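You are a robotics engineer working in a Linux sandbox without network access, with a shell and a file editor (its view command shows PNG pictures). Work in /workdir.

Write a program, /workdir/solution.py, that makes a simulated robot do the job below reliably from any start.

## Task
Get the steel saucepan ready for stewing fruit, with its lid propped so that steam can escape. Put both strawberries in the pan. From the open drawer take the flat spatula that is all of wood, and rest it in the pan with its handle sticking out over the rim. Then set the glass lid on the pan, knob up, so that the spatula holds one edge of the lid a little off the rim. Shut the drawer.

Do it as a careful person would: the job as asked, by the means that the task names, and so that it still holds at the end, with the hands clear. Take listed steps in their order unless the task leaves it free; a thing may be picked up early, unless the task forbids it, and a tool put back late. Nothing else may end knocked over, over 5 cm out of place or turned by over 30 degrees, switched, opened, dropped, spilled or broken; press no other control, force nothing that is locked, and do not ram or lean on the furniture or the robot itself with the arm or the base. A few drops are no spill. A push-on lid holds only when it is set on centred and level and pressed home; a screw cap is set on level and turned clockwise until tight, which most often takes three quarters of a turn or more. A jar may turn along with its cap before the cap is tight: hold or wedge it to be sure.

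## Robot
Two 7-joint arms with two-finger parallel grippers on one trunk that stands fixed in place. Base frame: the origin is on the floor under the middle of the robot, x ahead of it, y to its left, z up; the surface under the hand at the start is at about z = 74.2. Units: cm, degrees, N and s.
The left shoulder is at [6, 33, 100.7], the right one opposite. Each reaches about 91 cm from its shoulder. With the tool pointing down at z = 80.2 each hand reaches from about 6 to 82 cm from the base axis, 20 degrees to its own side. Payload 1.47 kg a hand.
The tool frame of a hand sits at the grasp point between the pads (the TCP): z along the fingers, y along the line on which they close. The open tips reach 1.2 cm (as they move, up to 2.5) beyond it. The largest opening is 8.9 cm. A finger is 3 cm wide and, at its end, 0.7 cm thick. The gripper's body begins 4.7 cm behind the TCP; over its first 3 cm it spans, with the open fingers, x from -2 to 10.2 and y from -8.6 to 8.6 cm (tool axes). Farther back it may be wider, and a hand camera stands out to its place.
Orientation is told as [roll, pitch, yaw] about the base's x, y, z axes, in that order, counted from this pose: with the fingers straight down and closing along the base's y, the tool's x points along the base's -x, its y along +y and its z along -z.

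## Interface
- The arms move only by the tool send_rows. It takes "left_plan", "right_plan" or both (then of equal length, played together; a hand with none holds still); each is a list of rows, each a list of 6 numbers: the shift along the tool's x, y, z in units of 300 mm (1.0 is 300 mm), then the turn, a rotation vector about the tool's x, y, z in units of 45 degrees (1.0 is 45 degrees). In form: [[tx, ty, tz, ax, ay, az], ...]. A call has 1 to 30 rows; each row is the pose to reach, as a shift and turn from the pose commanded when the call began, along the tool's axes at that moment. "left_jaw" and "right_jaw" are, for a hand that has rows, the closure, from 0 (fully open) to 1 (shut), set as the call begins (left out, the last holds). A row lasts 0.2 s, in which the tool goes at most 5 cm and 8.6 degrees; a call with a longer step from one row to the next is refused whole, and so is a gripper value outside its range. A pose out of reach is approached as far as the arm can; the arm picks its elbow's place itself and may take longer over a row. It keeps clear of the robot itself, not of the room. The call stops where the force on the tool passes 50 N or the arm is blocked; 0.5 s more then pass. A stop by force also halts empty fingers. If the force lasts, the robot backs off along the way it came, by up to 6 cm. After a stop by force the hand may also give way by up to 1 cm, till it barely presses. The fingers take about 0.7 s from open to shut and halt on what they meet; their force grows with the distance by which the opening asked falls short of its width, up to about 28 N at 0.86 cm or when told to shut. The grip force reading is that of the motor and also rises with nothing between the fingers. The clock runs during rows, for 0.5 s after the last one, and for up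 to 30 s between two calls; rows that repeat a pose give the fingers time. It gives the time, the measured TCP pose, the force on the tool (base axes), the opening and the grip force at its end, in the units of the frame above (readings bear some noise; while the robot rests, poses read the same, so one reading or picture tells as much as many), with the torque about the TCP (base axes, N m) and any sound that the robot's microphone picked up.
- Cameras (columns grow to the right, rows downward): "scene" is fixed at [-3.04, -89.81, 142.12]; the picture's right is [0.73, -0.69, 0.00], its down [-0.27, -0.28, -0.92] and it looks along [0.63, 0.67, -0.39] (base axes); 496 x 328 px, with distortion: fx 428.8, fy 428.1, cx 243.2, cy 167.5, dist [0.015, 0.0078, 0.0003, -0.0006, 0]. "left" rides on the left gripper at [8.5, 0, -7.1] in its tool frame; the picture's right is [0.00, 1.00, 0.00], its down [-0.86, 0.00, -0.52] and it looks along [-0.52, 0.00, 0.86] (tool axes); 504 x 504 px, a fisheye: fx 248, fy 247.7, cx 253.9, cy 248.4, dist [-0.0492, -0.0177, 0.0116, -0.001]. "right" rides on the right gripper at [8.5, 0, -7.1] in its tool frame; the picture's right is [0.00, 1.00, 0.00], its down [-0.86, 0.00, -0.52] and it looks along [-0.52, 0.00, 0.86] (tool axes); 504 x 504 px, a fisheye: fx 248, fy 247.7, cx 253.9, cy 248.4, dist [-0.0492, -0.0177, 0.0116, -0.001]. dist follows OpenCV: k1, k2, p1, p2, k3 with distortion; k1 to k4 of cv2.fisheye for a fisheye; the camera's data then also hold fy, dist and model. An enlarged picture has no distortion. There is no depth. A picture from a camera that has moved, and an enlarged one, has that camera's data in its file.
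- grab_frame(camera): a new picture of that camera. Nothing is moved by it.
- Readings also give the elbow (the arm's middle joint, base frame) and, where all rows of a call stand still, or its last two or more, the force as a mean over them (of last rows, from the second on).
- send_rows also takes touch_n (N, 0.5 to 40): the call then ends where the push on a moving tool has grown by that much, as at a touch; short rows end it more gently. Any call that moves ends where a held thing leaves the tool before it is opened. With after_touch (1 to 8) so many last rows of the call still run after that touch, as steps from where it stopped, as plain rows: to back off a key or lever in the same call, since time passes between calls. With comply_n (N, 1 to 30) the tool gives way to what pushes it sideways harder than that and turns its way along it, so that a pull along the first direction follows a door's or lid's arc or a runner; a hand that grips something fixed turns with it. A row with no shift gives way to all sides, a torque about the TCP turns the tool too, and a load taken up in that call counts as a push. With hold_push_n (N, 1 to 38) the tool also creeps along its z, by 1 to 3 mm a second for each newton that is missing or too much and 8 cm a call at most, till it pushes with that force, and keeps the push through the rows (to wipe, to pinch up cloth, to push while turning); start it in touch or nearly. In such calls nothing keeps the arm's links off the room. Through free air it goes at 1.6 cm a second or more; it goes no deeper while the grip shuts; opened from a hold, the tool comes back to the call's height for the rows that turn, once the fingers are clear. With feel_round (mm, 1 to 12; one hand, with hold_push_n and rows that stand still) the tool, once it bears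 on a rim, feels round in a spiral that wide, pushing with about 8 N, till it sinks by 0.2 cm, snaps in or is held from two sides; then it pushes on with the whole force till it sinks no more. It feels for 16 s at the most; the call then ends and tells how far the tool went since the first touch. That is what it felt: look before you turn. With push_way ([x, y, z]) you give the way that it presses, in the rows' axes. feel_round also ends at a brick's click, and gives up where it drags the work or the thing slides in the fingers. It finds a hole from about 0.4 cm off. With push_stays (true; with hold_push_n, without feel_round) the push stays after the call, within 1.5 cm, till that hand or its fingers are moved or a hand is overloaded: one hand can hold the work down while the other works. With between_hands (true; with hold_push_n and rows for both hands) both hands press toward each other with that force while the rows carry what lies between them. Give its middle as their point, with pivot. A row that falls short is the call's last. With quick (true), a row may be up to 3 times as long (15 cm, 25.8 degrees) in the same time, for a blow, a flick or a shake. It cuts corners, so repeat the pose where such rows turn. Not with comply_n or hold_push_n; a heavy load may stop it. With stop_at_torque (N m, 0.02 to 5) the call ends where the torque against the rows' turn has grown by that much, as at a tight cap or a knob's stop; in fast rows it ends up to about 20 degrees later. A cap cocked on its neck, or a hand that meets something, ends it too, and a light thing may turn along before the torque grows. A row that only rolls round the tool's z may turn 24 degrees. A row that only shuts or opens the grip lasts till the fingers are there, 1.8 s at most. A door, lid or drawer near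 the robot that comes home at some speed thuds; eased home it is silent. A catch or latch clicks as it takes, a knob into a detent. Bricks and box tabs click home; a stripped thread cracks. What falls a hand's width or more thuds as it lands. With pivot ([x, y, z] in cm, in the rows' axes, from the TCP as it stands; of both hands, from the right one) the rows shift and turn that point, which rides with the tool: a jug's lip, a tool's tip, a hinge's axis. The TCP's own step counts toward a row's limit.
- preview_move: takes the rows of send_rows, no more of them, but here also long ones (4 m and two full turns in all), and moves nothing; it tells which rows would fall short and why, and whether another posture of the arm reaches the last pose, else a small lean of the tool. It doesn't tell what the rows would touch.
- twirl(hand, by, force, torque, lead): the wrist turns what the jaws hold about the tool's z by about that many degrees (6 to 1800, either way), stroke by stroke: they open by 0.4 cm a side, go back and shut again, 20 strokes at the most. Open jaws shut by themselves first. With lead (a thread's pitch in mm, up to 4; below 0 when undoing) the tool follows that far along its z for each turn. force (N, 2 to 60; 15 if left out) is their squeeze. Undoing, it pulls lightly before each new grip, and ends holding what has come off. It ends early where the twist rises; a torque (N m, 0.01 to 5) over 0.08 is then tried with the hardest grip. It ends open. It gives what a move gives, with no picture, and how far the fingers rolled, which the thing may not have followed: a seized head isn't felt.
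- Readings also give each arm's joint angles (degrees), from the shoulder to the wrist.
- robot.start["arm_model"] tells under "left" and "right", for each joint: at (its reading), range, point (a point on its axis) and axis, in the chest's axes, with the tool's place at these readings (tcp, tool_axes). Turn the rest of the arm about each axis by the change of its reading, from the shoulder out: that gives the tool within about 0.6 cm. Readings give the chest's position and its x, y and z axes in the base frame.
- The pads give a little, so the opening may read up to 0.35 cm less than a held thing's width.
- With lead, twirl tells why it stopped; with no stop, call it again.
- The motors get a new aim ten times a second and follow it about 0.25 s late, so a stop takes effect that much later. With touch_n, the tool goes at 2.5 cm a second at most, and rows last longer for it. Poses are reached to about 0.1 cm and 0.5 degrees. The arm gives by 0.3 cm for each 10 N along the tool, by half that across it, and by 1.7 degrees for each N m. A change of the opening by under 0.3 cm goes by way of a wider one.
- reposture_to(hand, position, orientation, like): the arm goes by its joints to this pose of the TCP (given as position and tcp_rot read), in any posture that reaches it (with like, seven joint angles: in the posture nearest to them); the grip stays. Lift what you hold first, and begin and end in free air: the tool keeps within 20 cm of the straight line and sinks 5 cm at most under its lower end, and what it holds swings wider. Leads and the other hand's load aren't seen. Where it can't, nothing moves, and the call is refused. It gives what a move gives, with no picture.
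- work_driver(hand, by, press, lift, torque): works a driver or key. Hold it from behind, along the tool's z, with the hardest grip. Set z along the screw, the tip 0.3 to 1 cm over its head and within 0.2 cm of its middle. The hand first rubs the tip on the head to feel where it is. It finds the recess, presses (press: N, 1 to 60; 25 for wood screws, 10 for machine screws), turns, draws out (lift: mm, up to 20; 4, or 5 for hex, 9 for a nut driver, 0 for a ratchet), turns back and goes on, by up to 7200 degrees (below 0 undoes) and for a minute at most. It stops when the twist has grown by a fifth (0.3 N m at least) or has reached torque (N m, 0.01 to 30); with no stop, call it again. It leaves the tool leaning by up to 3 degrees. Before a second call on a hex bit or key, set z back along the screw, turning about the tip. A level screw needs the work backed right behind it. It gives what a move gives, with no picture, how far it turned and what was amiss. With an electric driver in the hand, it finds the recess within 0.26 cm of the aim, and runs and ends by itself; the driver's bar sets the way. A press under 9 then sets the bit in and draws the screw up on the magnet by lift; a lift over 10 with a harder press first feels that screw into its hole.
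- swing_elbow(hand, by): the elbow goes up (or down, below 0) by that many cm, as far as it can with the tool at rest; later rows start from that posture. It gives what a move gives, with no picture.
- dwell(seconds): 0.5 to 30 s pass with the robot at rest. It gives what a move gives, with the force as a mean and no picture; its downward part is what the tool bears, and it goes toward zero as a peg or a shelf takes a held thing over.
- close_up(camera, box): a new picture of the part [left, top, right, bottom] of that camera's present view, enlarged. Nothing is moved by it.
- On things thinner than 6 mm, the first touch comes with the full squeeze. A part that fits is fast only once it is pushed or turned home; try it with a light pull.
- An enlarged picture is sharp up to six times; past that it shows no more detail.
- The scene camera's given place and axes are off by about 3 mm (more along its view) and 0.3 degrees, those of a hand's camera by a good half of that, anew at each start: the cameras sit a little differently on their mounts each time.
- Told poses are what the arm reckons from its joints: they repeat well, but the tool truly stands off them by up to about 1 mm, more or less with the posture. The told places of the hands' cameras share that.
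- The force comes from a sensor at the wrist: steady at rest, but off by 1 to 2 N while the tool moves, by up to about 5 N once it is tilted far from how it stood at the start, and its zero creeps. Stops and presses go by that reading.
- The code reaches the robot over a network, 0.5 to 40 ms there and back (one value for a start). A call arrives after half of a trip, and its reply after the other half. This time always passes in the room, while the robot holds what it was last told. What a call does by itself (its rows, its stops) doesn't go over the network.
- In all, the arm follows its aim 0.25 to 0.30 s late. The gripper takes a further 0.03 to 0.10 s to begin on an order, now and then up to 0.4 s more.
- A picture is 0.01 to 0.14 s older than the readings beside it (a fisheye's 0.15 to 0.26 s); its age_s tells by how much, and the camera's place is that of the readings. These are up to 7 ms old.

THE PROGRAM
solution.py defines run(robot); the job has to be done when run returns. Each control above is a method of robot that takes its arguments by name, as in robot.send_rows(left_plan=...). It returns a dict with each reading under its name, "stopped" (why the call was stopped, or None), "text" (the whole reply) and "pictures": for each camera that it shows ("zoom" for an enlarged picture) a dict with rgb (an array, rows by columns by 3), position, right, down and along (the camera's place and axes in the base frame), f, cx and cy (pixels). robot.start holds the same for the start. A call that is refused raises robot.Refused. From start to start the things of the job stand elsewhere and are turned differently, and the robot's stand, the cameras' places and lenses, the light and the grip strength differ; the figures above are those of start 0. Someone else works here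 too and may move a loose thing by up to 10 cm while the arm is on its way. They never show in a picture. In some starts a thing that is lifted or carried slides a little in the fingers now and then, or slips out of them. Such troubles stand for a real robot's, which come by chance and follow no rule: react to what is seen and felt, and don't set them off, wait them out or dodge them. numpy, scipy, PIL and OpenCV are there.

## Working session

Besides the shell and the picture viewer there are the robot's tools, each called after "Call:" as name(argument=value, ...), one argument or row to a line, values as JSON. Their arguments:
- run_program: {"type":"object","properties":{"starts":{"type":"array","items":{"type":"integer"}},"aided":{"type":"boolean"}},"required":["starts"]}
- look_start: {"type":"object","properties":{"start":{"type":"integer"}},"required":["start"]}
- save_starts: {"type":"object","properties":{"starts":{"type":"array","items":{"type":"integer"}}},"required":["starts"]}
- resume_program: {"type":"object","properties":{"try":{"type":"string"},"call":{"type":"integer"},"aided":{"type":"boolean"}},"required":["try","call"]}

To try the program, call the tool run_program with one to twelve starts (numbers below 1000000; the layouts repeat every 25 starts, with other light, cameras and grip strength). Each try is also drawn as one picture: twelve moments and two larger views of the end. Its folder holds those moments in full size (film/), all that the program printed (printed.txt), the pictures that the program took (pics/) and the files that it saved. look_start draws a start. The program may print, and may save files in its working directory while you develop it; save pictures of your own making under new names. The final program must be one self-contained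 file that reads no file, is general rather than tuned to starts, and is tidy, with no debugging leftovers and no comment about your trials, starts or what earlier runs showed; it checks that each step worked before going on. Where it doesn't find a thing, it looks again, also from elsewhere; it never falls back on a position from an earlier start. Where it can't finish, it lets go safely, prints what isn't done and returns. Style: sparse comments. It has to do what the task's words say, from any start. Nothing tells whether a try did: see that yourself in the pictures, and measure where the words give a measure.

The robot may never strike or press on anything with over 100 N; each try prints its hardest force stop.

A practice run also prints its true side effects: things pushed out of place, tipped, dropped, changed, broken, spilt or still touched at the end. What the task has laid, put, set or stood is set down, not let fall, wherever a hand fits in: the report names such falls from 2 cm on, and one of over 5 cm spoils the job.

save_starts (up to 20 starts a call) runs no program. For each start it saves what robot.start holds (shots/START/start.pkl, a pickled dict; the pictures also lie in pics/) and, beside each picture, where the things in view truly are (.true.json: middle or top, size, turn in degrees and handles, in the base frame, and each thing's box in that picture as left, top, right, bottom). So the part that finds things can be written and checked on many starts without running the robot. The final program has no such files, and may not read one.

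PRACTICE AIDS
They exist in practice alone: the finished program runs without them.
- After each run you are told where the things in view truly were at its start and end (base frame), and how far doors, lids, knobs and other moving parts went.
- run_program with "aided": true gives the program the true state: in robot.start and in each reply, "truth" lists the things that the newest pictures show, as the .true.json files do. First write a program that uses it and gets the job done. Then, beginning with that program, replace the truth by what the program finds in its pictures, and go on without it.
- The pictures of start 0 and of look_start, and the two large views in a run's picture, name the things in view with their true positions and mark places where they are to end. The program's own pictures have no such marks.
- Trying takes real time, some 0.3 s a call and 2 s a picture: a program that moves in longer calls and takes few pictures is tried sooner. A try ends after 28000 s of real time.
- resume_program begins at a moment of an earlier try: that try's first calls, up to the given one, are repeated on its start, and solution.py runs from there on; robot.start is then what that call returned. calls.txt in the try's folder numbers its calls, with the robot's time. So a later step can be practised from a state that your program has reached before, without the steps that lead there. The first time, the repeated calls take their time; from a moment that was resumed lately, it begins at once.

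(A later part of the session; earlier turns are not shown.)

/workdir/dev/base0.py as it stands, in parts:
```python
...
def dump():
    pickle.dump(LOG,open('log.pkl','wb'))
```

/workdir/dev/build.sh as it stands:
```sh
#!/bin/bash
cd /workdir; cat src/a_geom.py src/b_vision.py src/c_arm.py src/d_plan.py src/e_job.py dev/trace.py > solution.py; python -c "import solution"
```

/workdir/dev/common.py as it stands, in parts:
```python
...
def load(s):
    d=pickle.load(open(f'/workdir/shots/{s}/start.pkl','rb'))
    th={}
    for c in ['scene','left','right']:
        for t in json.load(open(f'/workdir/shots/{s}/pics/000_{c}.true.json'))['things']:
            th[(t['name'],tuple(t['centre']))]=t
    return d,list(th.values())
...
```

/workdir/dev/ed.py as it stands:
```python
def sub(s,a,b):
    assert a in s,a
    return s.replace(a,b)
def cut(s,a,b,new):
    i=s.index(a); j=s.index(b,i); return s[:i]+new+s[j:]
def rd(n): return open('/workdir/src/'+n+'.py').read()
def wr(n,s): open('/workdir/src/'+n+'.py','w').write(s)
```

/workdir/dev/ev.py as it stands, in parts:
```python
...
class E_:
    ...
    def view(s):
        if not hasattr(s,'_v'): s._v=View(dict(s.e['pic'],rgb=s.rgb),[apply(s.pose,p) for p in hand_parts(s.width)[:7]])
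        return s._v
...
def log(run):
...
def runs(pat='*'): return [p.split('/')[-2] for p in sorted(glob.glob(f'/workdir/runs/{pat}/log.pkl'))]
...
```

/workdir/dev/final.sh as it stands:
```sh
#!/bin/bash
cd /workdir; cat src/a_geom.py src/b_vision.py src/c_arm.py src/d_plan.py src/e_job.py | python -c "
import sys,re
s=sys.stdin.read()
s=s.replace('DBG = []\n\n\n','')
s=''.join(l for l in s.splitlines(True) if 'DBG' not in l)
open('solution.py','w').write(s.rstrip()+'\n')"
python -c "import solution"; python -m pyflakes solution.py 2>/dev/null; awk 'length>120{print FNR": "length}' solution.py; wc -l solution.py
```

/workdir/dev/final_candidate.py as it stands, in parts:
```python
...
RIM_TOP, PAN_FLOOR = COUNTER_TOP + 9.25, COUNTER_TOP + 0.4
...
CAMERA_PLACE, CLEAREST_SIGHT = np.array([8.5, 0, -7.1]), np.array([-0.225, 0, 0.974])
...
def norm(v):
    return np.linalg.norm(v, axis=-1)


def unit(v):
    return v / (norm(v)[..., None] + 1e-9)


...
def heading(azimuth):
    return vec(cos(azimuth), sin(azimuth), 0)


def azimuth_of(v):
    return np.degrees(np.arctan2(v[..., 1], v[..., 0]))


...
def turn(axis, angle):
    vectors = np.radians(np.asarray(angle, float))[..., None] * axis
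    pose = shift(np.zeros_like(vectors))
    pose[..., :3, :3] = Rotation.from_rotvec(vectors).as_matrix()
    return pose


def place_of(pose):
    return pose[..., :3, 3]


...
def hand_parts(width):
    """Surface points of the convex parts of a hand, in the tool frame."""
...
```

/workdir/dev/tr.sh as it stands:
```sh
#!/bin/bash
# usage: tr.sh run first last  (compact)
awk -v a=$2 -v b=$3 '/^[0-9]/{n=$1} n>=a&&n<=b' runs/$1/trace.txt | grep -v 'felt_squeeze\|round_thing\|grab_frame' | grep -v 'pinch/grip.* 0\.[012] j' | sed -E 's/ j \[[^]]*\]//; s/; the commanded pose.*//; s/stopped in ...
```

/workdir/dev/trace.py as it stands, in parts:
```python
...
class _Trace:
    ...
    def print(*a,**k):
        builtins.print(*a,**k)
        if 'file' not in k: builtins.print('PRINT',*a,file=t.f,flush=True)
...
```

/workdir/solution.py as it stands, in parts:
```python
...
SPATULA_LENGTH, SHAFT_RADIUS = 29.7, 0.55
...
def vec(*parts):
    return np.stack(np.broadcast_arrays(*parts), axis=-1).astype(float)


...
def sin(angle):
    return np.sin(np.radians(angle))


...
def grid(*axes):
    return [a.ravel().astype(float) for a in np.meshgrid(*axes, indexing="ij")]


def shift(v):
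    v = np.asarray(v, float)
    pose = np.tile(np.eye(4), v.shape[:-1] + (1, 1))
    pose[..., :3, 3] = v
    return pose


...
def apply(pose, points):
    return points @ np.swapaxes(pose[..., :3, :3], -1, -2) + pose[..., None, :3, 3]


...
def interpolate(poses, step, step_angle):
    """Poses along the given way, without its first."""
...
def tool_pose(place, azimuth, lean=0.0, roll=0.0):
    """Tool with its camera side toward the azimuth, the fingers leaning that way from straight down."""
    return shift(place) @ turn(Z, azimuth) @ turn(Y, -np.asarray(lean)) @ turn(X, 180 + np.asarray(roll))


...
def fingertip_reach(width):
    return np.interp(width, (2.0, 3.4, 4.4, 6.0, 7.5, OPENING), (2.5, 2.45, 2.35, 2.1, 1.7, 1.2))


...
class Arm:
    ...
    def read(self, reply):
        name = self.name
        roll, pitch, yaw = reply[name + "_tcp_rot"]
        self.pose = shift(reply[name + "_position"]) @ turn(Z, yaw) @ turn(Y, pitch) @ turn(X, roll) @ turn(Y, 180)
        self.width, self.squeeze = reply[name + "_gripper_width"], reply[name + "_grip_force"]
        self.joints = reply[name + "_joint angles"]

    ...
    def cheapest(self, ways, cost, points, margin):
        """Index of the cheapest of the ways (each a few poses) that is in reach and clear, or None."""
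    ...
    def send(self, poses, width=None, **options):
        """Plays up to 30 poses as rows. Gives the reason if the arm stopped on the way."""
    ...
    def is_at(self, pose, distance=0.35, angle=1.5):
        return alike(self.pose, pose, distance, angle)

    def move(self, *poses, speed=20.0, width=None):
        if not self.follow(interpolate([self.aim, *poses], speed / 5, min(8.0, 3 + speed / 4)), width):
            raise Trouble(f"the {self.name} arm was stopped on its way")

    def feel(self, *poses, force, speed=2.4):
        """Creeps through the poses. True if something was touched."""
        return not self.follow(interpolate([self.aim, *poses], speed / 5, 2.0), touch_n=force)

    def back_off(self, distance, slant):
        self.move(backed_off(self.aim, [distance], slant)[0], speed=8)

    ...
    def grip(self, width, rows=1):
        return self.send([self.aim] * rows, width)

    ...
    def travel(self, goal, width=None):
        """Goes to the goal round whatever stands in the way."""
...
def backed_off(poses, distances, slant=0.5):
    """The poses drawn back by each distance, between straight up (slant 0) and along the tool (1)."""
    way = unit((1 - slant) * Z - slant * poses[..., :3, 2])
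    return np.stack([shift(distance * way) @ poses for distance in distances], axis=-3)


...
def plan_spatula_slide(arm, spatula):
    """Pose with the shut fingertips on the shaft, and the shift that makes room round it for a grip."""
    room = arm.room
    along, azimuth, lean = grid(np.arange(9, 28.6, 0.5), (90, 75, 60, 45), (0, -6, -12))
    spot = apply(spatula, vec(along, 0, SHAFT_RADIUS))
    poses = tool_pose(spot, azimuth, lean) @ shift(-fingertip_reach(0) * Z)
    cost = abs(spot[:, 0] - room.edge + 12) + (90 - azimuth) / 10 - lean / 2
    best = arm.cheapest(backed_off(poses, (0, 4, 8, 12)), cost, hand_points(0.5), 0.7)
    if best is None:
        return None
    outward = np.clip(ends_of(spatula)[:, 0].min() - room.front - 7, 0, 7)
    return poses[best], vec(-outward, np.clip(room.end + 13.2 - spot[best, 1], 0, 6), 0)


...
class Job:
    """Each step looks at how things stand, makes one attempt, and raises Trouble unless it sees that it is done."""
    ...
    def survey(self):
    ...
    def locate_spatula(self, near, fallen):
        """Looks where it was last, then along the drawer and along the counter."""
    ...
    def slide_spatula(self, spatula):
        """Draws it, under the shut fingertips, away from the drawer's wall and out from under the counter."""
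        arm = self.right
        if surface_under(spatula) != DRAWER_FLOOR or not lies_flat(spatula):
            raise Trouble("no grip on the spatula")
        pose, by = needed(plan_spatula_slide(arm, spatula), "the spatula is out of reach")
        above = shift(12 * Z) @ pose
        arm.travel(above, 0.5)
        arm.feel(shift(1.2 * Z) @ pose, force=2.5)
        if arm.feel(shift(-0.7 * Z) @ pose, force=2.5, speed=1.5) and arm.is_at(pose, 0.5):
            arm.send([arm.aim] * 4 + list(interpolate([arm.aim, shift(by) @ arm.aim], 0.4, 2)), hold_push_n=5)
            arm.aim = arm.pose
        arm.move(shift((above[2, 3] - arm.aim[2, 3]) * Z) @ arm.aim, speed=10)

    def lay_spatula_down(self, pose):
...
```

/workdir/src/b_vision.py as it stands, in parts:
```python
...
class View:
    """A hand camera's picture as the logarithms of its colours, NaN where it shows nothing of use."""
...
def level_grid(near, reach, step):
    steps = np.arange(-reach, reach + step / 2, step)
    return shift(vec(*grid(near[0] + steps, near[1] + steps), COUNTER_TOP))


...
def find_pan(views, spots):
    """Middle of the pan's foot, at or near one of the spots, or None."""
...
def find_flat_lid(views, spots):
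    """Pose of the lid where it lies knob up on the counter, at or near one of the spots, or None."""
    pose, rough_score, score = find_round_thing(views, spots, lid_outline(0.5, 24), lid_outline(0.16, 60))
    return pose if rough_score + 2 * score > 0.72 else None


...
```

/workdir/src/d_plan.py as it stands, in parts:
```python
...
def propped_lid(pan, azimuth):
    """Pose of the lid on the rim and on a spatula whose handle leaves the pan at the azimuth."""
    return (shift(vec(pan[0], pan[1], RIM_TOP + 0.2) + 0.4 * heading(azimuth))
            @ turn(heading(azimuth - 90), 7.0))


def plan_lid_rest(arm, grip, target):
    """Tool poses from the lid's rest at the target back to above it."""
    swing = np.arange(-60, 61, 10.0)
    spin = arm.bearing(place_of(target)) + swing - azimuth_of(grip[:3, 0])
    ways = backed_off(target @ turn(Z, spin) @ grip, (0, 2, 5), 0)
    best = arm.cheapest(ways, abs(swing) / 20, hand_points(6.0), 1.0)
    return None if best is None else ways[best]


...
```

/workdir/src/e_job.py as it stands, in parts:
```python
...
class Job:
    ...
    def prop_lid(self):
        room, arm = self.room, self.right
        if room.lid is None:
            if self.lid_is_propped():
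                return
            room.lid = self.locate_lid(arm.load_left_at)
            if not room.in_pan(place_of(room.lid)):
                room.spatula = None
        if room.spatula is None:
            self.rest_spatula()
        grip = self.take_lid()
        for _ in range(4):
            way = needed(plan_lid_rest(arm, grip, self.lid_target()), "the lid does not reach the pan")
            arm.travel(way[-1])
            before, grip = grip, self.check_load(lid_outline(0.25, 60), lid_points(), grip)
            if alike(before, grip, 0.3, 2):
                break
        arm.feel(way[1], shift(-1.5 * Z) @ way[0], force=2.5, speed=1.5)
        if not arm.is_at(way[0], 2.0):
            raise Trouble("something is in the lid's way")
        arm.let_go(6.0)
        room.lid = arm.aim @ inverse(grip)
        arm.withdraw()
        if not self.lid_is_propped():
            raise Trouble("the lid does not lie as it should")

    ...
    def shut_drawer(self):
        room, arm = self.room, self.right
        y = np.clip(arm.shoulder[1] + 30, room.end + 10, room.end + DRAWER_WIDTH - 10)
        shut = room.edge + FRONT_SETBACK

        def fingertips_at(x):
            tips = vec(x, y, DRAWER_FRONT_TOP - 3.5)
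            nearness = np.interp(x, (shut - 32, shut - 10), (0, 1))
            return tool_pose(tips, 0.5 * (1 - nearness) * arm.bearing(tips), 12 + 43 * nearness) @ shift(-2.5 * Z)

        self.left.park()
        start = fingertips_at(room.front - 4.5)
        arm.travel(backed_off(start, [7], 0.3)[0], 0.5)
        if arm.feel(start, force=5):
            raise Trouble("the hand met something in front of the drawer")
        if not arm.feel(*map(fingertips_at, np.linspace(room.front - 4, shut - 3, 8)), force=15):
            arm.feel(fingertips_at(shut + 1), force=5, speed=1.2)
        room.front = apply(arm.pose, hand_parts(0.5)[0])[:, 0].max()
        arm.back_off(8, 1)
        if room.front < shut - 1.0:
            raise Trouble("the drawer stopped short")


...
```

```bash
cd /workdir; cat > /tmp/e.py <<'EOF'
exec(open('/workdir/dev/ed.py').read())
s=rd('d_plan')
s=cut(s,'    """Pose with the shut fingertips on the shaft','    best = arm.cheapest(backed_off(poses, (0, 4, 8, 12))','''    """Pose with the shut fingertips on the spatula, and the shift that makes room round it for a grip."""
    room = arm.room
    along, azimuth, lean, slant = grid(np.arange(2, 28.6, 0.5), (90, 75, 60, 45), (0, -6, -12), (0, 15, 30))
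    spot = apply(spatula, vec(along, 0, np.interp(along, (4, 8), (0.1, SHAFT_RADIUS)) + sin(slant)))
    poses = tool_pose(spot, azimuth, lean, -slant) @ shift(-fingertip_reach(0) * Z)
    cost = abs(spot[:, 0] - room.edge + 12) + (90 - azimuth) / 10 - lean / 2 + slant + 20 * (along < 9)
''')
wr('d_plan',s)
s=rd('e_job')
s=sub(s,'''        above = shift(12 * Z) @ pose
        arm.travel(above, 0.5)
        arm.feel(shift(1.2 * Z) @ pose, force=2.5)
        if arm.feel(shift(-0.7 * Z) @ pose, force=2.5, speed=1.5) and arm.is_at(pose, 0.5):
            arm.send([arm.aim] * 4 + list(interpolate([arm.aim, shift(by) @ arm.aim], 0.4, 2)), hold_push_n=5)
            arm.aim = arm.pose
        arm.move(shift((above[2, 3] - arm.aim[2, 3]) * Z) @ arm.aim, speed=10)
''','''        deepest, near, above = backed_off(pose, (-0.7, 1.2, 12))
        arm.travel(above, 0.5)
        arm.feel(near, force=2.5)
        if arm.feel(deepest, force=2.5, speed=1.5) and arm.is_at(pose, 0.5):
            stroke = interpolate([arm.aim, shift(by) @ arm.aim], 0.4, 2)
            arm.send([arm.aim] * 4 + list(stroke), hold_push_n=5, push_way=(-arm.aim[2, :3]).tolist())
            arm.aim = arm.pose
        arm.back_off(above[2, 3] - arm.aim[2, 3], 0.5)
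''')
wr('e_job',s)
EOF
python /tmp/e.py; OMP_NUM_THREADS=1 timeout 560 python dev/stuck.py 16; dev/build.sh; sed -i 's|- lean / 2 + slant + 20 \* (along < 9)|- lean / 2 - slant - 20 * (along < 5)|' solution.py; cat >> solution.py <<'EOF'
def _run(robot):
    j=Job(robot); j.survey(); sp=j.locate_spatula(None,False); j.slide_spatula(sp); j.locate_spatula(None,False)
EOF
```

```text
400 (array([0, 1]), array([236, 163])) 13.3
12 noslide 0 0.8 63 -25 [[57.0, 11.6], [27.4, 9.5]] [[57.0, 11.6], [27.4, 9.5]]
```

Call:
run_program(
  starts=[12,23],
  aided=true,
)

```text
start 12: the program ran to its end; ended at 63 s after 37 calls; force stops 0; side effects: none; picture: runs/045_start12/film.png
truly, at the start (base frame, cm): strawberry middle [75.0, 36.9, 92.6], turned 27.0 degrees; saucepan middle [71.4, 9.1, 95.9], turned -92.0 degrees; strawberry middle [76.7, 30.4, 92.3], turned 10.0 degrees; wooden spatula middle [68.6, -14.4, 74.8], turned 0.0 degrees; centre top drawer middle [55.7, 14.3, 76.5], slid to 30.0 (shut 0.0, open 46.0); saucepan lid middle [71.9, -28.1, 93.9], turned -92.0 degrees
truly, at the end (base frame, cm): strawberry middle [75.0, 36.9, 92.6], turned 27.0 degrees; saucepan middle [71.4, 9.1, 95.9], turned -92.0 degrees; strawberry middle [76.7, 30.4, 92.3], turned 10.0 degrees; wooden spatula middle [63.1, -15.2, 74.8], turned -11.0 degrees; centre top drawer middle [54.6, 14.3, 76.5], slid to 31.16 (shut 0.0, open 46.0); saucepan lid middle [71.9, -28.1, 93.9], turned -92.0 degrees; pastry brush middle [57.8, -4.0, 74.8], turned 0.0 degrees; tongs middle [58.4, 7.4, 75.7], turned 0.0 degrees; slotted spoon middle [57.8, 17.0, 75.4], turned 0.0 degrees
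truly, parts that move: centre top drawer slides from 0 (shut) to 460 (open) mm: 300 at the start, 300 to 311.6 on the way, 311.6 at the end

start 23: the program ran to its end; ended at 55 s after 36 calls; force stops 0; side effects: none; picture: runs/045_start23/film.png
truly, at the start (base frame, cm): strawberry middle [72.9, 41.9, 92.6], turned -23.0 degrees; saucepan middle [72.6, -2.8, 95.9], turned 87.0 degrees; strawberry middle [81.1, 48.9, 92.3], turned -57.0 degrees; wooden spatula middle [58.6, -34.6, 74.8], turned -173.0 degrees; centre top drawer middle [55.7, -5.7, 76.5], slid to 30.0 (shut 0.0, open 46.0); saucepan lid middle [80.6, -54.4, 93.9], turned -78.0 degrees
truly, at the end (base frame, cm): strawberry middle [72.9, 41.9, 92.6], turned -23.0 degrees; saucepan middle [72.6, -2.8, 95.9], turned 87.0 degrees; strawberry middle [81.1, 48.9, 92.3], turned -57.0 degrees; wooden spatula middle [57.3, -33.1, 74.8], turned 176.0 degrees; centre top drawer middle [55.3, -5.7, 76.5], slid to 30.44 (shut 0.0, open 46.0); saucepan lid middle [80.6, -54.4, 93.9], turned -78.0 degrees; pastry brush middle [58.6, -24.0, 74.8], turned 0.0 degrees; tongs middle [59.2, -12.5, 75.7], turned 0.0 degrees; slotted spoon middle [58.6, -3.0, 75.4], turned 0.0 degrees
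truly, parts that move: centre top drawer slides from 0 (shut) to 460 (open) mm: 300 at the start, 300 to 304.4 on the way, 304.4 at the end
```

```bash
cd /workdir; dev/tr.sh 045_start12 27 45; dev/tr.sh 045_start23 27 45; cat > dev/panerr.py <<'EOF'
exec(open('/workdir/dev/ev.py').read())
from multiprocessing import Pool
def f(r):
    o=[]
    for e in log(r):
        if e.who.endswith('look') and ('spatula_rests' in e.who or 'set_berry_down' in e.who or e.who.endswith('move_berry/look')):
            d=e.view.place-e.room.pan
            if norm(d[:2])>45: continue
            p=find_pan([e.view],level_grid(e.room.pan+vec(.03,.04,0),1.4,0.7))
            if p is None: continue
            u=-unit(d[:2]); R=np.array([u,[-u[1],u[0]]])
            o.append((r,e.cam,'rests' if 'rests' in e.who else 'set' if 'set_' in e.who else 'hover',norm(d[:2]),d[2],*(R@(p-e.room.pan)[:2]),*(p-e.room.pan)[:2]))
    return o
R=sum(Pool(2).map(f,runs('036*')+runs('04[24]*')),[])
pickle.dump(R,open('/tmp/R.pkl','wb'))
for k in sorted(set(r[1:3] for r in R)):
    A=np.array([r[3:] for r in R if r[1:3]==k]); print(k,len(A),'mean',A.mean(0),'sd',A.std(0),'max',abs(A[:,2:4]).max(0))
A=np.array([r[3:] for r in R if r[1:3]==('right','rests')]); print(A[np.argsort(A[:,0])][:,[0,2,3]].T)
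EOF
python dev/panerr.py
```

```text
28 t43 slide_spatula/T r [50.2,-14.2,89.5] 29,0,-89 w 0.56 0.0
29 t44 square_forearm/reposture r [50.3,-14.3,89.6] 29,0,-89 w 0.56 0.0
30 t49 slide_spatula/feel r [53.0,-14.3,79.1] 29,0,-89 w 0.56 0.1
31 t51 slide_spatula/feel r [53.4,-14.3,77.7] 29,0,-89 w 0.56 0.0 STOP7 touch
  TRUE spat [68.7,-14.5,74.8] 0.0 10
32 t56 slide_spatula r [46.5,-11.5,76.7] 29,0,-89 F [2.4,-3.7,4.7] w 0.45 0.0
  TRUE spat [63.3,-15.2,74.8] -11.0 20
  TRUE centre top drawer [54.7,14.3,76.5] None None
33 t59 back_off/move r [43.0,-11.3,89.0] 30,-0,-90 w 0.49 0.0
  TRUE spat [63.1,-15.2,74.8] -11.0 20
35 t62 look_for_spatula/T r [46.0,-11.4,101.0] 0,12,179 w 2.55 0.0
  SEE flat_spatula [62.9,-15.0,74.8] az168 el0 tilt0 | 0.60
cpu 2.502009004
28 t38 slide_spatula/T r [45.4,-32.6,89.1] 30,0,-135 w 0.51 0.1
29 t44 slide_spatula/feel r [47.4,-34.5,78.7] 30,0,-135 w 0.51 0.0
30 t46 slide_spatula/feel r [47.7,-34.8,77.2] 30,0,-135 w 0.51 0.1 STOP7 touch
  TRUE spat [58.7,-34.5,75.0] -173.0 12
31 t49 slide_spatula r [45.8,-30.9,76.7] 29,0,-135 F [2.1,-3.3,5.7] w 0.6 1.0
  TRUE spat [57.4,-33.0,75.0] 179.0 13
  TRUE centre top drawer [55.4,-5.7,76.5] None None
32 t52 back_off/move r [43.3,-28.4,88.4] 30,0,-135 w 0.51 0.0
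  TRUE spat [57.3,-33.1,74.8] 176.0 20
34 t54 look_for_spatula/T r [46.2,-31.6,100.8] 0,12,-179 w 2.61 0.0
  SEE flat_spatula [57.6,-33.0,74.8] az-4 el0 tilt0 | 0.60
cpu 2.410224439
('left', 'hover') 59 mean [ 5.76 23.58 -0.12 -0.    0.08 -0.05] sd [1.81 0.81 0.19 0.26 0.18 0.28] max [0.54 0.67]
('left', 'rests') 33 mean [32.99 33.94 -0.03  0.02 -0.01  0.04] sd [0.18 0.08 0.3  0.22 0.29 0.23] max [0.83 0.43]
('left', 'set') 51 mean [11.24 32.9  -0.06  0.06 -0.05  0.05] sd [6.11 0.05 0.3  0.17 0.31 0.16] max [1.2  0.56]
('right', 'hover') 14 mean [ 3.87 24.77 -0.21 -0.01  0.19 -0.01] sd [1.38 0.26 0.26 0.3  0.24 0.33] max [0.57 0.54]
('right', 'rests') 34 mean [ 9.05 33.    0.06  0.01  0.01  0.07] sd [0.72 0.05 0.18 0.16 0.17 0.17] max [0.48 0.3 ]
('right', 'set') 8 mean [ 8.82 33.   -0.1  -0.05 -0.07 -0.08] sd [0.36 0.05 0.18 0.17 0.16 0.2 ] max [0.34 0.23]
[[ 8.5   8.53  8.61  8.62  8.62  8.7   8.74  8.76  8.77  8.78  8.79  8.83  8.83  8.84  8.87  8.88  8.89  8.9   8.9   8.95  9.03  9.04  9.05  9.08  9.09  9.11  9.13  9.14  9.17  9.23  9.3   9.33
   9.78 12.92]
 [ 0.48  0.14  0.41 -0.05  0.31  0.02  0.05  0.12  0.31 -0.12  0.19  0.05  0.05  0.26  0.14  0.05  0.11  0.02  0.14  0.4   0.02  0.09 -0.09 -0.04  0.14 -0.05 -0.09 -0.09 -0.16 -0.29  0.06 -0.31
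  -0.14 -0.04]
 [-0.13  0.04 -0.24 -0.05 -0.19  0.17 -0.01  0.09 -0.12 -0.16  0.16 -0.01 -0.02 -0.08 -0.3  -0.01  0.11  0.22  0.04  0.25 -0.14  0.2   0.26  0.17  0.04  0.17  0.26  0.03 -0.24  0.1  -0.12 -0.
   0.11 -0.23]]
```

```bash
cd /workdir; ls runs/043_start81/pics | grep png | tail -10 | tr '\n' ' '; cat > /tmp/h.py <<'EOF'
exec(open('/workdir/dev/ev.py').read())
import json
def V(p,w=4):
    j=json.load(open(p[:-3]+'json')); j['rgb']=cv2.imread(p)[...,::-1]
    R=np.array([j['right'],j['down'],j['along']]).T@np.array([(0,1,0),(-.856,0,-.517),(-.517,0,.856)])
    T=np.eye(4); T[:3,:3]=R; T[:3,3]=j['position']-R@CAMERA_PLACE
    return View(j,[apply(T,q) for q in hand_parts(w)[:7]]),T
pan=vec(69.6,0,91)-8.33*heading(161); print(pan)
for p in sorted(glob.glob('runs/043_start81/pics/*.png'))[-9:]:
    v,T=V(p); a=find_pan([v],level_grid(pan,1.4,.7)); b=find_flat_lid([v],level_grid(vec(65.6,-37.8),1.4,.7))
    print(p[-13:],place_of(T),azimuth_of(T[:3,0]).round(),np.degrees(np.arccos(-T[2,2])).round(),'pan',None if a is None else a-pan,'lid',None if b is None else place_of(b)-(65.6,-37.8,91))
EOF
python /tmp/h.py
```

```text
350_right.png 352_left.png 361_right.png 363_left.png 367_right.png 370_right.png 377_right.png 379_left.png 386_right.png 390_left.png [77.48 -2.71 91.  ]
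/352_left.png [ 63.78  25.17 114.11] -50.0 62.0 pan None lid None
361_right.png [ 67.81  -9.22 114.4 ] 4.0 26.0 pan [-0.3  0.   0. ] lid [0. 1. 0.]
/363_left.png [ 63.78  25.16 114.11] -50.0 62.0 pan [-0.4  0.3  0. ] lid [0.4 1.1 0. ]
367_right.png [ 60.98 -37.23 103.04] -4.0 45.0 pan None lid [-0.1  0.1  0. ]
370_right.png [ 64.8  -37.71  97.09] -4.0 45.0 pan None lid [ 0.  -0.2  0. ]
377_right.png [ 76.13  -3.1  111.48] 22.0 38.0 pan None lid None
/379_left.png [ 63.78  25.17 114.11] -50.0 62.0 pan [-0.1  0.1  0. ] lid None
386_right.png [ 67.26  -9.39 114.44] 4.0 27.0 pan [-0.9 -0.1  0. ] lid None
/390_left.png [ 63.23  25.07 114.11] -50.0 62.0 pan [-0.4  0.3  0. ] lid None
```

```bash
cd /workdir; cat > /tmp/e.py <<'EOF'
exec(open('/workdir/dev/ed.py').read())
s=rd('d_plan')
s=sub(s,'''    return (shift(vec(pan[0], pan[1], RIM_TOP + 0.2) + 0.4 * heading(azimuth))
            @ turn(heading(azimuth - 90), 7.0))
''','''    return shift(vec(pan[0], pan[1], RIM_TOP + 0.2) + 0.15 * heading(azimuth)) @ turn(heading(azimuth - 90), 6.5)
''')
s=sub(s,'''    """Tool poses from the lid's rest at the target back to above it."""
''','''    """Tool poses from the lid's rest back to above it. Its low edge dips in clear of the rim, then moves up to it."""
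''')
s=sub(s,'''    ways = backed_off(target @ turn(Z, spin) @ grip, (0, 2, 5), 0)
''','''    uphill = -unit(target[:3, 2] * (1, 1, 0))
    ways = np.stack([shift(rise * Z + aside * uphill) @ target @ turn(Z, spin) @ grip
                     for rise, aside in ((0, 0), (0.15, 0), (0.6, 0.35), (2, 0.35), (5, 0.35))], axis=1)
''')
wr('d_plan',s)
s=rd('e_job')
s=sub(s,'''        arm.feel(way[1], shift(-1.5 * Z) @ way[0], force=2.5, speed=1.5)
        if not arm.is_at(way[0], 2.0):''','''        arm.feel(*way[-2:0:-1], shift(-1.5 * Z) @ way[0], force=2.5, speed=1.5)
        if not arm.is_at(way[0], 2.0):''')
s=sub(s,'''        if arm.feel(start, force=5):
''','''        if arm.feel(start, force=5):
            room.front -= 2
''')
wr('e_job',s)
EOF
python /tmp/e.py; dev/final.sh; dev/build.sh
```

```text
1686 solution.py
```

Call:
run_program(
  starts=[70,72,74,75,76,77,78,79,80,82,83,93],
  aided=true,
)

```text
start 70: the program ran to its end; ended at 304 s after 231 calls; force stops 0; side effects: none; picture: runs/046_start70/film.png
truly, at the start (base frame, cm): strawberry middle [70.3, 23.8, 92.6], turned -21.0 degrees; saucepan middle [63.0, -12.8, 95.9], turned -90.0 degrees; strawberry middle [60.5, 41.0, 92.3], turned 110.0 degrees; wooden spatula middle [44.0, -22.0, 74.8], turned 0.0 degrees; centre top drawer middle [40.7, 4.3, 76.5], slid to 30.0 (shut 0.0, open 46.0); saucepan lid middle [59.0, -45.9, 93.9], turned -125.0 degrees
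truly, at the end (base frame, cm): strawberry middle [64.3, -7.0, 92.9], turned -55.0 degrees; saucepan middle [63.0, -12.8, 95.9], turned -90.0 degrees; strawberry middle [61.9, -3.5, 92.8], turned -21.0 degrees; wooden spatula middle [58.7, -7.3, 99.1], turned 29.0 degrees; centre top drawer middle [70.7, 4.3, 76.5], slid to -0.0 (shut 0.0, open 46.0); saucepan lid middle [63.3, -4.2, 103.3], turned -84.0 degrees
truly, parts that move: centre top drawer slides from 0 (shut) to 460 (open) mm: 300 at the start, -0 to 300 on the way, -0 at the end; kitchen scale tare button slides from 0 (shut) to 2 (open) mm: -0 at the start, -0 to -0 on the way, -0 at the end; blender speed dial turns from 0 (shut) to 120 (open) degrees: 0 at the start, 0 to 0 on the way, 0 at the end; portable cooktop heat dial turns from 210 (shut) to 0 (open) degrees: 210 at the start, 210 to 210 on the way, 210 at the end; wide top drawer slides from 0 (shut) to 460 (open) mm: 0 at the start, 0 to 0 on the way, 0 at the end
Done.

start 72: the program ran to its end; ended at 299 s after 229 calls; force stops 0; side effects: none; picture: runs/046_start72/film.png
truly, at the start (base frame, cm): strawberry middle [51.8, 28.6, 92.6], turned 49.0 degrees; saucepan middle [57.0, -1.1, 95.9], turned -102.0 degrees; strawberry middle [74.5, 47.0, 92.3], turned -67.0 degrees; wooden spatula middle [44.0, -17.0, 74.8], turned 0.0 degrees; centre top drawer middle [40.7, 9.3, 76.5], slid to 30.0 (shut 0.0, open 46.0); saucepan lid middle [63.0, -42.7, 93.9], turned 117.0 degrees
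truly, at the end (base frame, cm): strawberry middle [57.6, 7.1, 93.1], turned -34.0 degrees; saucepan middle [57.0, -1.2, 95.9], turned -102.0 degrees; strawberry middle [60.6, 4.0, 92.8], turned -75.0 degrees; wooden spatula middle [54.8, 3.7, 99.0], turned 39.0 degrees; centre top drawer middle [70.7, 9.3, 76.5], slid to -0.0 (shut 0.0, open 46.0); saucepan lid middle [58.5, 6.8, 103.5], turned 166.0 degrees
truly, parts that move: centre top drawer slides from 0 (shut) to 460 (open) mm: 300 at the start, -0 to 300 on the way, -0 at the end; kitchen scale tare button slides from 0 (shut) to 2 (open) mm: -0 at the start, -0 to -0 on the way, -0 at the end; portable cooktop heat dial turns from 210 (shut) to 0 (open) degrees: 210 at the start, 210 to 210 on the way, 210 at the end; blender speed dial turns from 0 (shut) to 120 (open) degrees: 0 at the start, 0 to 0 on the way, 0 at the end; dial turns from 0 (shut) to 355 (open) degrees: 0 at the start, 0 to 0 on the way, 0 at the end; toaster browning dial turns from 0 (shut) to 250 (open) degrees: 100 at the start, 100 to 100 on the way, 100 at the end; toaster lever slides from 0 (shut) to 76 (open) mm: -0 at the start, -0 to -0 on the way, -0 at the end; wide top drawer slides from 0 (shut) to 460 (open) mm: 0 at the start, 0 to 0 on the way, 0 at the end
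Done.

start 74: the program ran to its end; ended at 356 s after 260 calls; force stops 0; side effects: none; picture: runs/046_start74/film.png
truly, at the start (base frame, cm): strawberry middle [69.1, 30.5, 92.6], turned -20.0 degrees; saucepan middle [67.3, 3.3, 95.9], turned -148.0 degrees; strawberry middle [80.5, 36.2, 92.3], turned 74.0 degrees; wooden spatula middle [49.5, -15.1, 74.8], turned -5.0 degrees; centre top drawer middle [45.7, 14.3, 76.5], slid to 30.0 (shut 0.0, open 46.0); saucepan lid middle [66.3, -47.9, 93.9], turned -94.0 degrees
truly, at the end (base frame, cm): strawberry middle [76.2, 5.9, 92.6], turned -48.0 degrees; saucepan middle [67.3, 3.3, 95.9], turned -148.0 degrees; wooden spatula middle [71.7, 3.4, 99.0], turned 60.0 degrees; centre top drawer middle [75.7, 14.3, 76.5], slid to -0.0 (shut 0.0, open 46.0); saucepan lid middle [74.5, 8.1, 103.3], turned -51.0 degrees
truly, parts that move: centre top drawer slides from 0 (shut) to 460 (open) mm: 300 at the start, -0 to 300 on the way, -0 at the end; portable cooktop heat dial turns from 210 (shut) to 0 (open) degrees: 210 at the start, 210 to 210 on the way, 210 at the end; blender speed dial turns from 0 (shut) to 120 (open) degrees: 0 at the start, 0 to 0 on the way, 0 at the end; kitchen scale tare button slides from 0 (shut) to 2 (open) mm: -0 at the start, -0 to -0 on the way, -0 at the end; pepper mill head turns from 0 (shut) to 360 (open) degrees: 0 at the start, 0 to 0 on the way, 0 at the end; toaster browning dial turns from 0 (shut) to 250 (open) degrees: 100 at the start, 100 to 100 on the way, 100 at the end; wide top drawer slides from 0 (shut) to 460 (open) mm: 0 at the start, 0 to 0 on the way, 0 at the end; toaster cancel button slides from 0 (shut) to 2 (open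) mm: -0 at the start, -0 to -0 on the way, -0 at the end
Done.

start 75: the program ran to its end; ended at 336 s after 260 calls; force stops 0; side effects: none; picture: runs/046_start75/film.png
truly, at the start (base frame, cm): strawberry middle [70.4, 26.3, 92.6], turned -108.0 degrees; saucepan middle [68.0, -6.7, 95.9], turned -88.0 degrees; strawberry middle [67.6, 32.4, 92.3], turned -5.0 degrees; wooden spatula middle [39.8, -20.7, 74.8], turned -3.0 degrees; centre top drawer middle [40.7, 4.3, 76.5], slid to 30.0 (shut 0.0, open 46.0); saucepan lid middle [62.9, -45.9, 93.9], turned 34.0 degrees
truly, at the end (base frame, cm): strawberry middle [71.6, -3.0, 93.0], turned 156.0 degrees; saucepan middle [68.0, -6.7, 95.9], turned -88.0 degrees; strawberry middle [67.4, 1.9, 92.8], turned -22.0 degrees; wooden spatula middle [63.3, -0.9, 99.0], turned 30.0 degrees; centre top drawer middle [70.7, 4.3, 76.5], slid to -0.0 (shut 0.0, open 46.0); saucepan lid middle [67.9, 1.9, 103.4], turned 76.0 degrees
truly, parts that move: centre top drawer slides from 0 (shut) to 460 (open) mm: 300 at the start, -0 to 300 on the way, -0 at the end; kitchen scale tare button slides from 0 (shut) to 2 (open) mm: -0 at the start, -0 to -0 on the way, -0 at the end; blender speed dial turns from 0 (shut) to 120 (open) degrees: 0 at the start, 0 to 0 on the way, 0 at the end; portable cooktop heat dial turns from 210 (shut) to 0 (open) degrees: 210 at the start, 210 to 210 on the way, 210 at the end; wide top drawer slides from 0 (shut) to 460 (open) mm: 0 at the start, 0 to 0 on the way, 0 at the end; toaster cancel button slides from 0 (shut) to 2 (open) mm: -0 at the start, -0 to -0 on the way, -0 at the end; toaster browning dial turns from 0 (shut) to 250 (open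) degrees: 100 at the start, 100 to 100 on the way, 100 at the end; toaster lever slides from 0 (shut) to 76 (open) mm: -0 at the start, -0 to -0 on the way, -0 at the end
Done.

start 76: the program ran to its end; ended at 290 s after 227 calls; force stops 0; side effects: none; picture: runs/046_start76/film.png
truly, at the start (base frame, cm): strawberry middle [57.8, 30.7, 92.6], turned -46.0 degrees; saucepan middle [64.3, 3.2, 95.9], turned -15.0 degrees; strawberry middle [52.0, 62.9, 92.3], turned -1.0 degrees; wooden spatula middle [44.0, -22.0, 74.8], turned 0.0 degrees; centre top drawer middle [40.7, 4.3, 76.5], slid to 30.0 (shut 0.0, open 46.0); saucepan lid middle [62.8, -37.5, 93.9], turned 5.0 degrees
truly, at the end (base frame, cm): strawberry middle [54.5, 6.6, 92.6], turned -30.0 degrees; saucepan middle [64.3, 3.2, 95.9], turned -15.0 degrees; strawberry middle [57.6, 4.4, 92.8], turned -30.0 degrees; wooden spatula middle [52.2, 2.1, 99.0], turned 40.0 degrees; centre top drawer middle [70.7, 4.3, 76.5], slid to -0.0 (shut 0.0, open 46.0); saucepan lid middle [56.5, 5.6, 103.3], turned 46.0 degrees
truly, parts that move: centre top drawer slides from 0 (shut) to 460 (open) mm: 300 at the start, -0 to 300 on the way, -0 at the end; kitchen scale tare button slides from 0 (shut) to 2 (open) mm: -0 at the start, -0 to -0 on the way, -0 at the end; blender speed dial turns from 0 (shut) to 120 (open) degrees: 0 at the start, 0 to 0 on the way, 0 at the end; portable cooktop heat dial turns from 210 (shut) to 0 (open) degrees: 210 at the start, 210 to 210 on the way, 210 at the end; left top drawer slides from 0 (shut) to 460 (open) mm: 0 at the start, 0 to 0 on the way, 0 at the end; middle drawer slides from 0 (shut) to 460 (open) mm: 0 at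 the start, 0 to 0 on the way, 0 at the end
Done.

start 77: the program ran to its end; ended at 308 s after 229 calls; force stops 0; side effects: none; picture: runs/046_start77/film.png
truly, at the start (base frame, cm): strawberry middle [52.5, 40.0, 92.6], turned -65.0 degrees; saucepan middle [61.4, 5.1, 95.9], turned -64.0 degrees; strawberry middle [70.5, 62.2, 92.3], turned -69.0 degrees; wooden spatula middle [44.0, -17.0, 74.8], turned 0.0 degrees; centre top drawer middle [40.7, 9.3, 76.5], slid to 30.0 (shut 0.0, open 46.0); saucepan lid middle [67.7, -34.0, 93.9], turned -1.0 degrees
truly, at the end (base frame, cm): strawberry middle [56.3, 13.1, 93.1], turned -22.0 degrees; saucepan middle [61.4, 5.1, 95.9], turned -64.0 degrees; strawberry middle [60.0, 11.0, 92.8], turned 173.0 degrees; wooden spatula middle [53.9, 9.0, 99.0], turned 40.0 degrees; centre top drawer middle [70.7, 9.3, 76.5], slid to -0.0 (shut 0.0, open 46.0); saucepan lid middle [58.0, 12.8, 103.3], turned 41.0 degrees
truly, parts that move: centre top drawer slides from 0 (shut) to 460 (open) mm: 300 at the start, -0 to 300 on the way, -0 at the end; kitchen scale tare button slides from 0 (shut) to 2 (open) mm: -0 at the start, -0 to -0 on the way, -0 at the end; portable cooktop heat dial turns from 210 (shut) to 0 (open) degrees: 210 at the start, 210 to 210 on the way, 210 at the end; blender speed dial turns from 0 (shut) to 120 (open) degrees: 0 at the start, 0 to 0 on the way, 0 at the end; left top drawer slides from 0 (shut) to 460 (open) mm: 0 at the start, 0 to 0 on the way, 0 at the end; dial turns from 0 (shut) to 355 (open) degrees: 0 at the start, 0 to 0 on the way, 0 at the end; toaster browning dial turns from 0 (shut) to 250 (open) degrees: 100 at the start, 100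 to 100 on the way, 100 at the end; toaster cancel button slides from 0 (shut) to 2 (open) mm: -0 at the start, -0 to -0 on the way, -0 at the end
Done.

start 78: the program ran to its end; ended at 292 s after 233 calls; force stops 0; side effects: none; picture: runs/046_start78/film.png
truly, at the start (base frame, cm): strawberry middle [69.8, 35.5, 92.6], turned -127.0 degrees; saucepan middle [68.1, 9.3, 95.9], turned -8.0 degrees; strawberry middle [75.7, 46.2, 92.3], turned -112.0 degrees; wooden spatula middle [49.0, -12.0, 74.8], turned 0.0 degrees; centre top drawer middle [45.7, 14.3, 76.5], slid to 30.0 (shut 0.0, open 46.0); saucepan lid middle [62.3, -43.4, 93.9], turned -17.0 degrees
truly, at the end (base frame, cm): strawberry middle [59.1, 10.3, 92.6], turned 152.0 degrees; saucepan middle [68.1, 9.3, 95.9], turned -8.0 degrees; strawberry middle [62.7, 8.4, 92.8], turned 121.0 degrees; wooden spatula middle [57.0, 6.2, 99.0], turned 60.0 degrees; centre top drawer middle [75.7, 14.3, 76.5], slid to -0.0 (shut 0.0, open 46.0); saucepan lid middle [60.0, 10.8, 103.3], turned 32.0 degrees
truly, parts that move: centre top drawer slides from 0 (shut) to 460 (open) mm: 300 at the start, -0 to 300 on the way, -0 at the end; blender speed dial turns from 0 (shut) to 120 (open) degrees: 0 at the start, 0 to 0 on the way, 0 at the end; kitchen scale tare button slides from 0 (shut) to 2 (open) mm: -0 at the start, -0 to -0 on the way, -0 at the end; portable cooktop heat dial turns from 210 (shut) to 0 (open) degrees: 210 at the start, 210 to 210 on the way, 210 at the end; toaster browning dial turns from 0 (shut) to 250 (open) degrees: 100 at the start, 100 to 100 on the way, 100 at the end; wide top drawer slides from 0 (shut) to 460 (open) mm: 0 at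 the start, 0 to 0 on the way, 0 at the end
Done.

start 79: the program ran to its end; ended at 327 s after 241 calls; force stops 0; side effects: none; picture: runs/046_start79/film.png
truly, at the start (base frame, cm): strawberry middle [75.0, 27.3, 92.6], turned 21.0 degrees; saucepan middle [68.0, -3.1, 95.9], turned -90.0 degrees; strawberry middle [59.5, 59.7, 92.3], turned -3.0 degrees; wooden spatula middle [53.3, -34.5, 74.8], turned 3.0 degrees; centre top drawer middle [45.7, -5.7, 76.5], slid to 30.0 (shut 0.0, open 46.0); saucepan lid middle [65.7, -43.4, 93.9], turned 60.0 degrees
truly, at the end (base frame, cm): strawberry middle [69.5, 3.8, 92.6], turned -65.0 degrees; saucepan middle [68.0, -3.1, 95.9], turned -90.0 degrees; wooden spatula middle [64.1, 1.9, 99.0], turned 40.0 degrees; centre top drawer middle [75.7, -5.7, 76.5], slid to -0.0 (shut 0.0, open 46.0); saucepan lid middle [68.2, 5.6, 103.3], turned 102.0 degrees
truly, parts that move: centre top drawer slides from 0 (shut) to 460 (open) mm: 300 at the start, -0 to 300 on the way, -0 at the end; kitchen scale tare button slides from 0 (shut) to 2 (open) mm: -0 at the start, -0 to -0 on the way, -0 at the end; left top drawer slides from 0 (shut) to 460 (open) mm: 0 at the start, 0 to 0 on the way, 0 at the end; portable cooktop heat dial turns from 210 (shut) to 0 (open) degrees: 210 at the start, 210 to 210 on the way, 210 at the end; blender speed dial turns from 0 (shut) to 120 (open) degrees: 0 at the start, 0 to 0 on the way, 0 at the end; dial turns from 0 (shut) to 355 (open) degrees: 0 at the start, 0 to 0 on the way, 0 at the end; middle drawer slides from 0 (shut) to 460 (open) mm: 0 at the start, 0 to 0 on the way, 0 at the end; wide top drawer slides from 0 (shut) to 460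 (open) mm: 0 at the start, 0 to 0 on the way, 0 at the end
Done.

start 80: the program ran to its end; ended at 334 s after 255 calls; force stops 0; side effects: none; picture: runs/046_start80/film.png
truly, at the start (base frame, cm): strawberry middle [71.9, 45.9, 92.6], turned -41.0 degrees; saucepan middle [66.0, 9.0, 95.9], turned -174.0 degrees; strawberry middle [67.5, 22.5, 92.3], turned -179.0 degrees; wooden spatula middle [51.3, -22.9, 74.8], turned 9.0 degrees; centre top drawer middle [45.7, 4.3, 76.5], slid to 30.0 (shut 0.0, open 46.0); saucepan lid middle [63.5, -44.0, 93.9], turned -129.0 degrees
truly, at the end (base frame, cm): strawberry middle [77.0, 6.6, 92.6], turned -50.0 degrees; saucepan middle [66.0, 9.0, 95.9], turned -174.0 degrees; strawberry middle [75.8, 9.4, 92.8], turned 172.0 degrees; wooden spatula middle [70.2, 6.6, 99.0], turned 40.0 degrees; centre top drawer middle [75.7, 4.3, 76.5], slid to -0.0 (shut 0.0, open 46.0); saucepan lid middle [74.5, 10.0, 103.4], turned -85.0 degrees
truly, parts that move: centre top drawer slides from 0 (shut) to 460 (open) mm: 300 at the start, -0 to 300 on the way, -0 at the end; portable cooktop heat dial turns from 210 (shut) to 0 (open) degrees: 210 at the start, 210 to 210 on the way, 210 at the end; kitchen scale tare button slides from 0 (shut) to 2 (open) mm: -0 at the start, -0 to -0 on the way, -0 at the end; blender speed dial turns from 0 (shut) to 120 (open) degrees: 0 at the start, 0 to 0 on the way, 0 at the end; dial turns from 0 (shut) to 355 (open) degrees: 0 at the start, 0 to 0 on the way, 0 at the end; toaster cancel button slides from 0 (shut) to 2 (open) mm: -0 at the start, -0 to -0 on the way, -0 at the end; toaster browning dial turns from 0 (shut) to 250 (open)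 degrees: 100 at the start, 100 to 100 on the way, 100 at the end
Done.

start 82: the program ran to its end; ended at 299 s after 231 calls; force stops 0; side effects: none; picture: runs/046_start82/film.png
truly, at the start (base frame, cm): strawberry middle [75.9, 60.2, 92.6], turned -7.0 degrees; saucepan middle [60.2, 16.9, 95.9], turned 104.0 degrees; strawberry middle [72.3, 54.4, 92.3], turned -19.0 degrees; wooden spatula middle [44.0, -17.0, 74.8], turned 0.0 degrees; centre top drawer middle [40.7, 9.3, 76.5], slid to 30.0 (shut 0.0, open 46.0); saucepan lid middle [61.5, -32.4, 93.9], turned -27.0 degrees
truly, at the end (base frame, cm): strawberry middle [63.8, 8.0, 92.6], turned -70.0 degrees; saucepan middle [60.2, 16.9, 95.9], turned 104.0 degrees; wooden spatula middle [58.4, 5.5, 99.0], turned 39.0 degrees; centre top drawer middle [70.7, 9.3, 76.5], slid to -0.0 (shut 0.0, open 46.0); saucepan lid middle [62.4, 9.2, 103.3], turned 9.0 degrees
truly, parts that move: centre top drawer slides from 0 (shut) to 460 (open) mm: 300 at the start, -0 to 300 on the way, -0 at the end; kitchen scale tare button slides from 0 (shut) to 2 (open) mm: -0 at the start, -0 to -0 on the way, -0 at the end; blender speed dial turns from 0 (shut) to 120 (open) degrees: 0 at the start, 0 to 0 on the way, 0 at the end; dial turns from 0 (shut) to 355 (open) degrees: 0 at the start, 0 to 0 on the way, 0 at the end; left top drawer slides from 0 (shut) to 460 (open) mm: 0 at the start, 0 to 0 on the way, 0 at the end; portable cooktop heat dial turns from 210 (shut) to 0 (open) degrees: 210 at the start, 210 to 210 on the way, 210 at the end; middle drawer slides from 0 (shut) to 460 (open) mm: 0 at the start, 0 to 0 on the way, 0 at the end; toaster cancel button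 slides from 0 (shut) to 2 (open) mm: -0 at the start, -0 to -0 on the way, -0 at the end
Done.

start 83: the program ran to its end; ended at 327 s after 244 calls; force stops 0; side effects: none; picture: runs/046_start83/film.png
truly, at the start (base frame, cm): strawberry middle [57.9, 61.2, 92.6], turned -14.0 degrees; saucepan middle [65.6, 10.5, 95.9], turned -113.0 degrees; strawberry middle [51.3, 45.0, 92.3], turned -168.0 degrees; wooden spatula middle [40.8, -17.9, 74.8], turned 7.0 degrees; centre top drawer middle [40.7, 9.3, 76.5], slid to 30.0 (shut 0.0, open 46.0); saucepan lid middle [59.9, -27.6, 93.9], turned 150.0 degrees
truly, at the end (base frame, cm): strawberry middle [70.5, 16.3, 93.0], turned -41.0 degrees; saucepan middle [65.6, 10.5, 95.9], turned -113.0 degrees; strawberry middle [67.9, 18.3, 92.8], turned 158.0 degrees; wooden spatula middle [64.9, 14.9, 99.0], turned 40.0 degrees; centre top drawer middle [70.7, 9.3, 76.5], slid to -0.0 (shut 0.0, open 46.0); saucepan lid middle [69.0, 18.5, 103.3], turned -177.0 degrees
truly, parts that move: centre top drawer slides from 0 (shut) to 460 (open) mm: 300 at the start, -0 to 300 on the way, -0 at the end; kitchen scale tare button slides from 0 (shut) to 2 (open) mm: -0 at the start, -0 to -0 on the way, -0 at the end; portable cooktop heat dial turns from 210 (shut) to 0 (open) degrees: 210 at the start, 210 to 210 on the way, 210 at the end; blender speed dial turns from 0 (shut) to 120 (open) degrees: 0 at the start, 0 to 0 on the way, 0 at the end; middle drawer slides from 0 (shut) to 460 (open) mm: 0 at the start, 0 to 0 on the way, 0 at the end; left top drawer slides from 0 (shut) to 460 (open) mm: 0 at the start, 0 to 0 on the way, 0 at the end; wide top drawer slides from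 0 (shut) to 460 (open) mm: 0 at the start, 0 to 0 on the way, 0 at the end; toaster cancel button slides from 0 (shut) to 2 (open) mm: -0 at the start, -0 to -0 on the way, -0 at the end
Done.

start 93: the program ran to its end; ended at 355 s after 231 calls; force stops 0; side effects: none; picture: runs/046_start93/film.png
truly, at the start (base frame, cm): strawberry middle [63.1, 18.0, 92.6], turned -86.0 degrees; saucepan middle [66.0, -9.4, 95.9], turned 63.0 degrees; strawberry middle [83.6, 49.5, 92.3], turned -124.0 degrees; wooden spatula middle [43.0, -13.4, 74.8], turned -11.0 degrees; centre top drawer middle [45.7, 14.3, 76.5], slid to 30.0 (shut 0.0, open 46.0); saucepan lid middle [74.3, -52.6, 93.9], turned -145.0 degrees
truly, at the end (base frame, cm): strawberry middle [65.3, -22.0, 92.6], turned -49.0 degrees; saucepan middle [66.0, -9.4, 95.9], turned 63.0 degrees; strawberry middle [63.4, -18.7, 92.9], turned 132.0 degrees; wooden spatula middle [57.8, -19.4, 99.0], turned 30.0 degrees; centre top drawer middle [75.7, 14.3, 76.5], slid to -0.0 (shut 0.0, open 46.0); saucepan lid middle [62.6, -16.7, 103.4], turned -115.0 degrees
truly, parts that move: centre top drawer slides from 0 (shut) to 460 (open) mm: 300 at the start, -0 to 300 on the way, -0 at the end; portable cooktop heat dial turns from 210 (shut) to 0 (open) degrees: 210 at the start, 210 to 210 on the way, 210 at the end; toaster cancel button slides from 0 (shut) to 2 (open) mm: -0 at the start, -0 to -0 on the way, -0 at the end; blender speed dial turns from 0 (shut) to 120 (open) degrees: 0 at the start, 0 to 0 on the way, 0 at the end; kitchen scale tare button slides from 0 (shut) to 2 (open) mm: -0 at the start, -0 to -0 on the way, -0 at the end; dial turns from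 0 (shut) to 355 (open) degrees: 0 at the start, 0 to 0 on the way, 0 at the end; toaster browning dial turns from 0 (shut) to 250 (open) degrees: 100 at the start, 100 to 100 on the way, 100 at the end; wide top drawer slides from 0 (shut) to 460 (open) mm: 0 at the start, 0 to 0 on the way, 0 at the end
Done.
```

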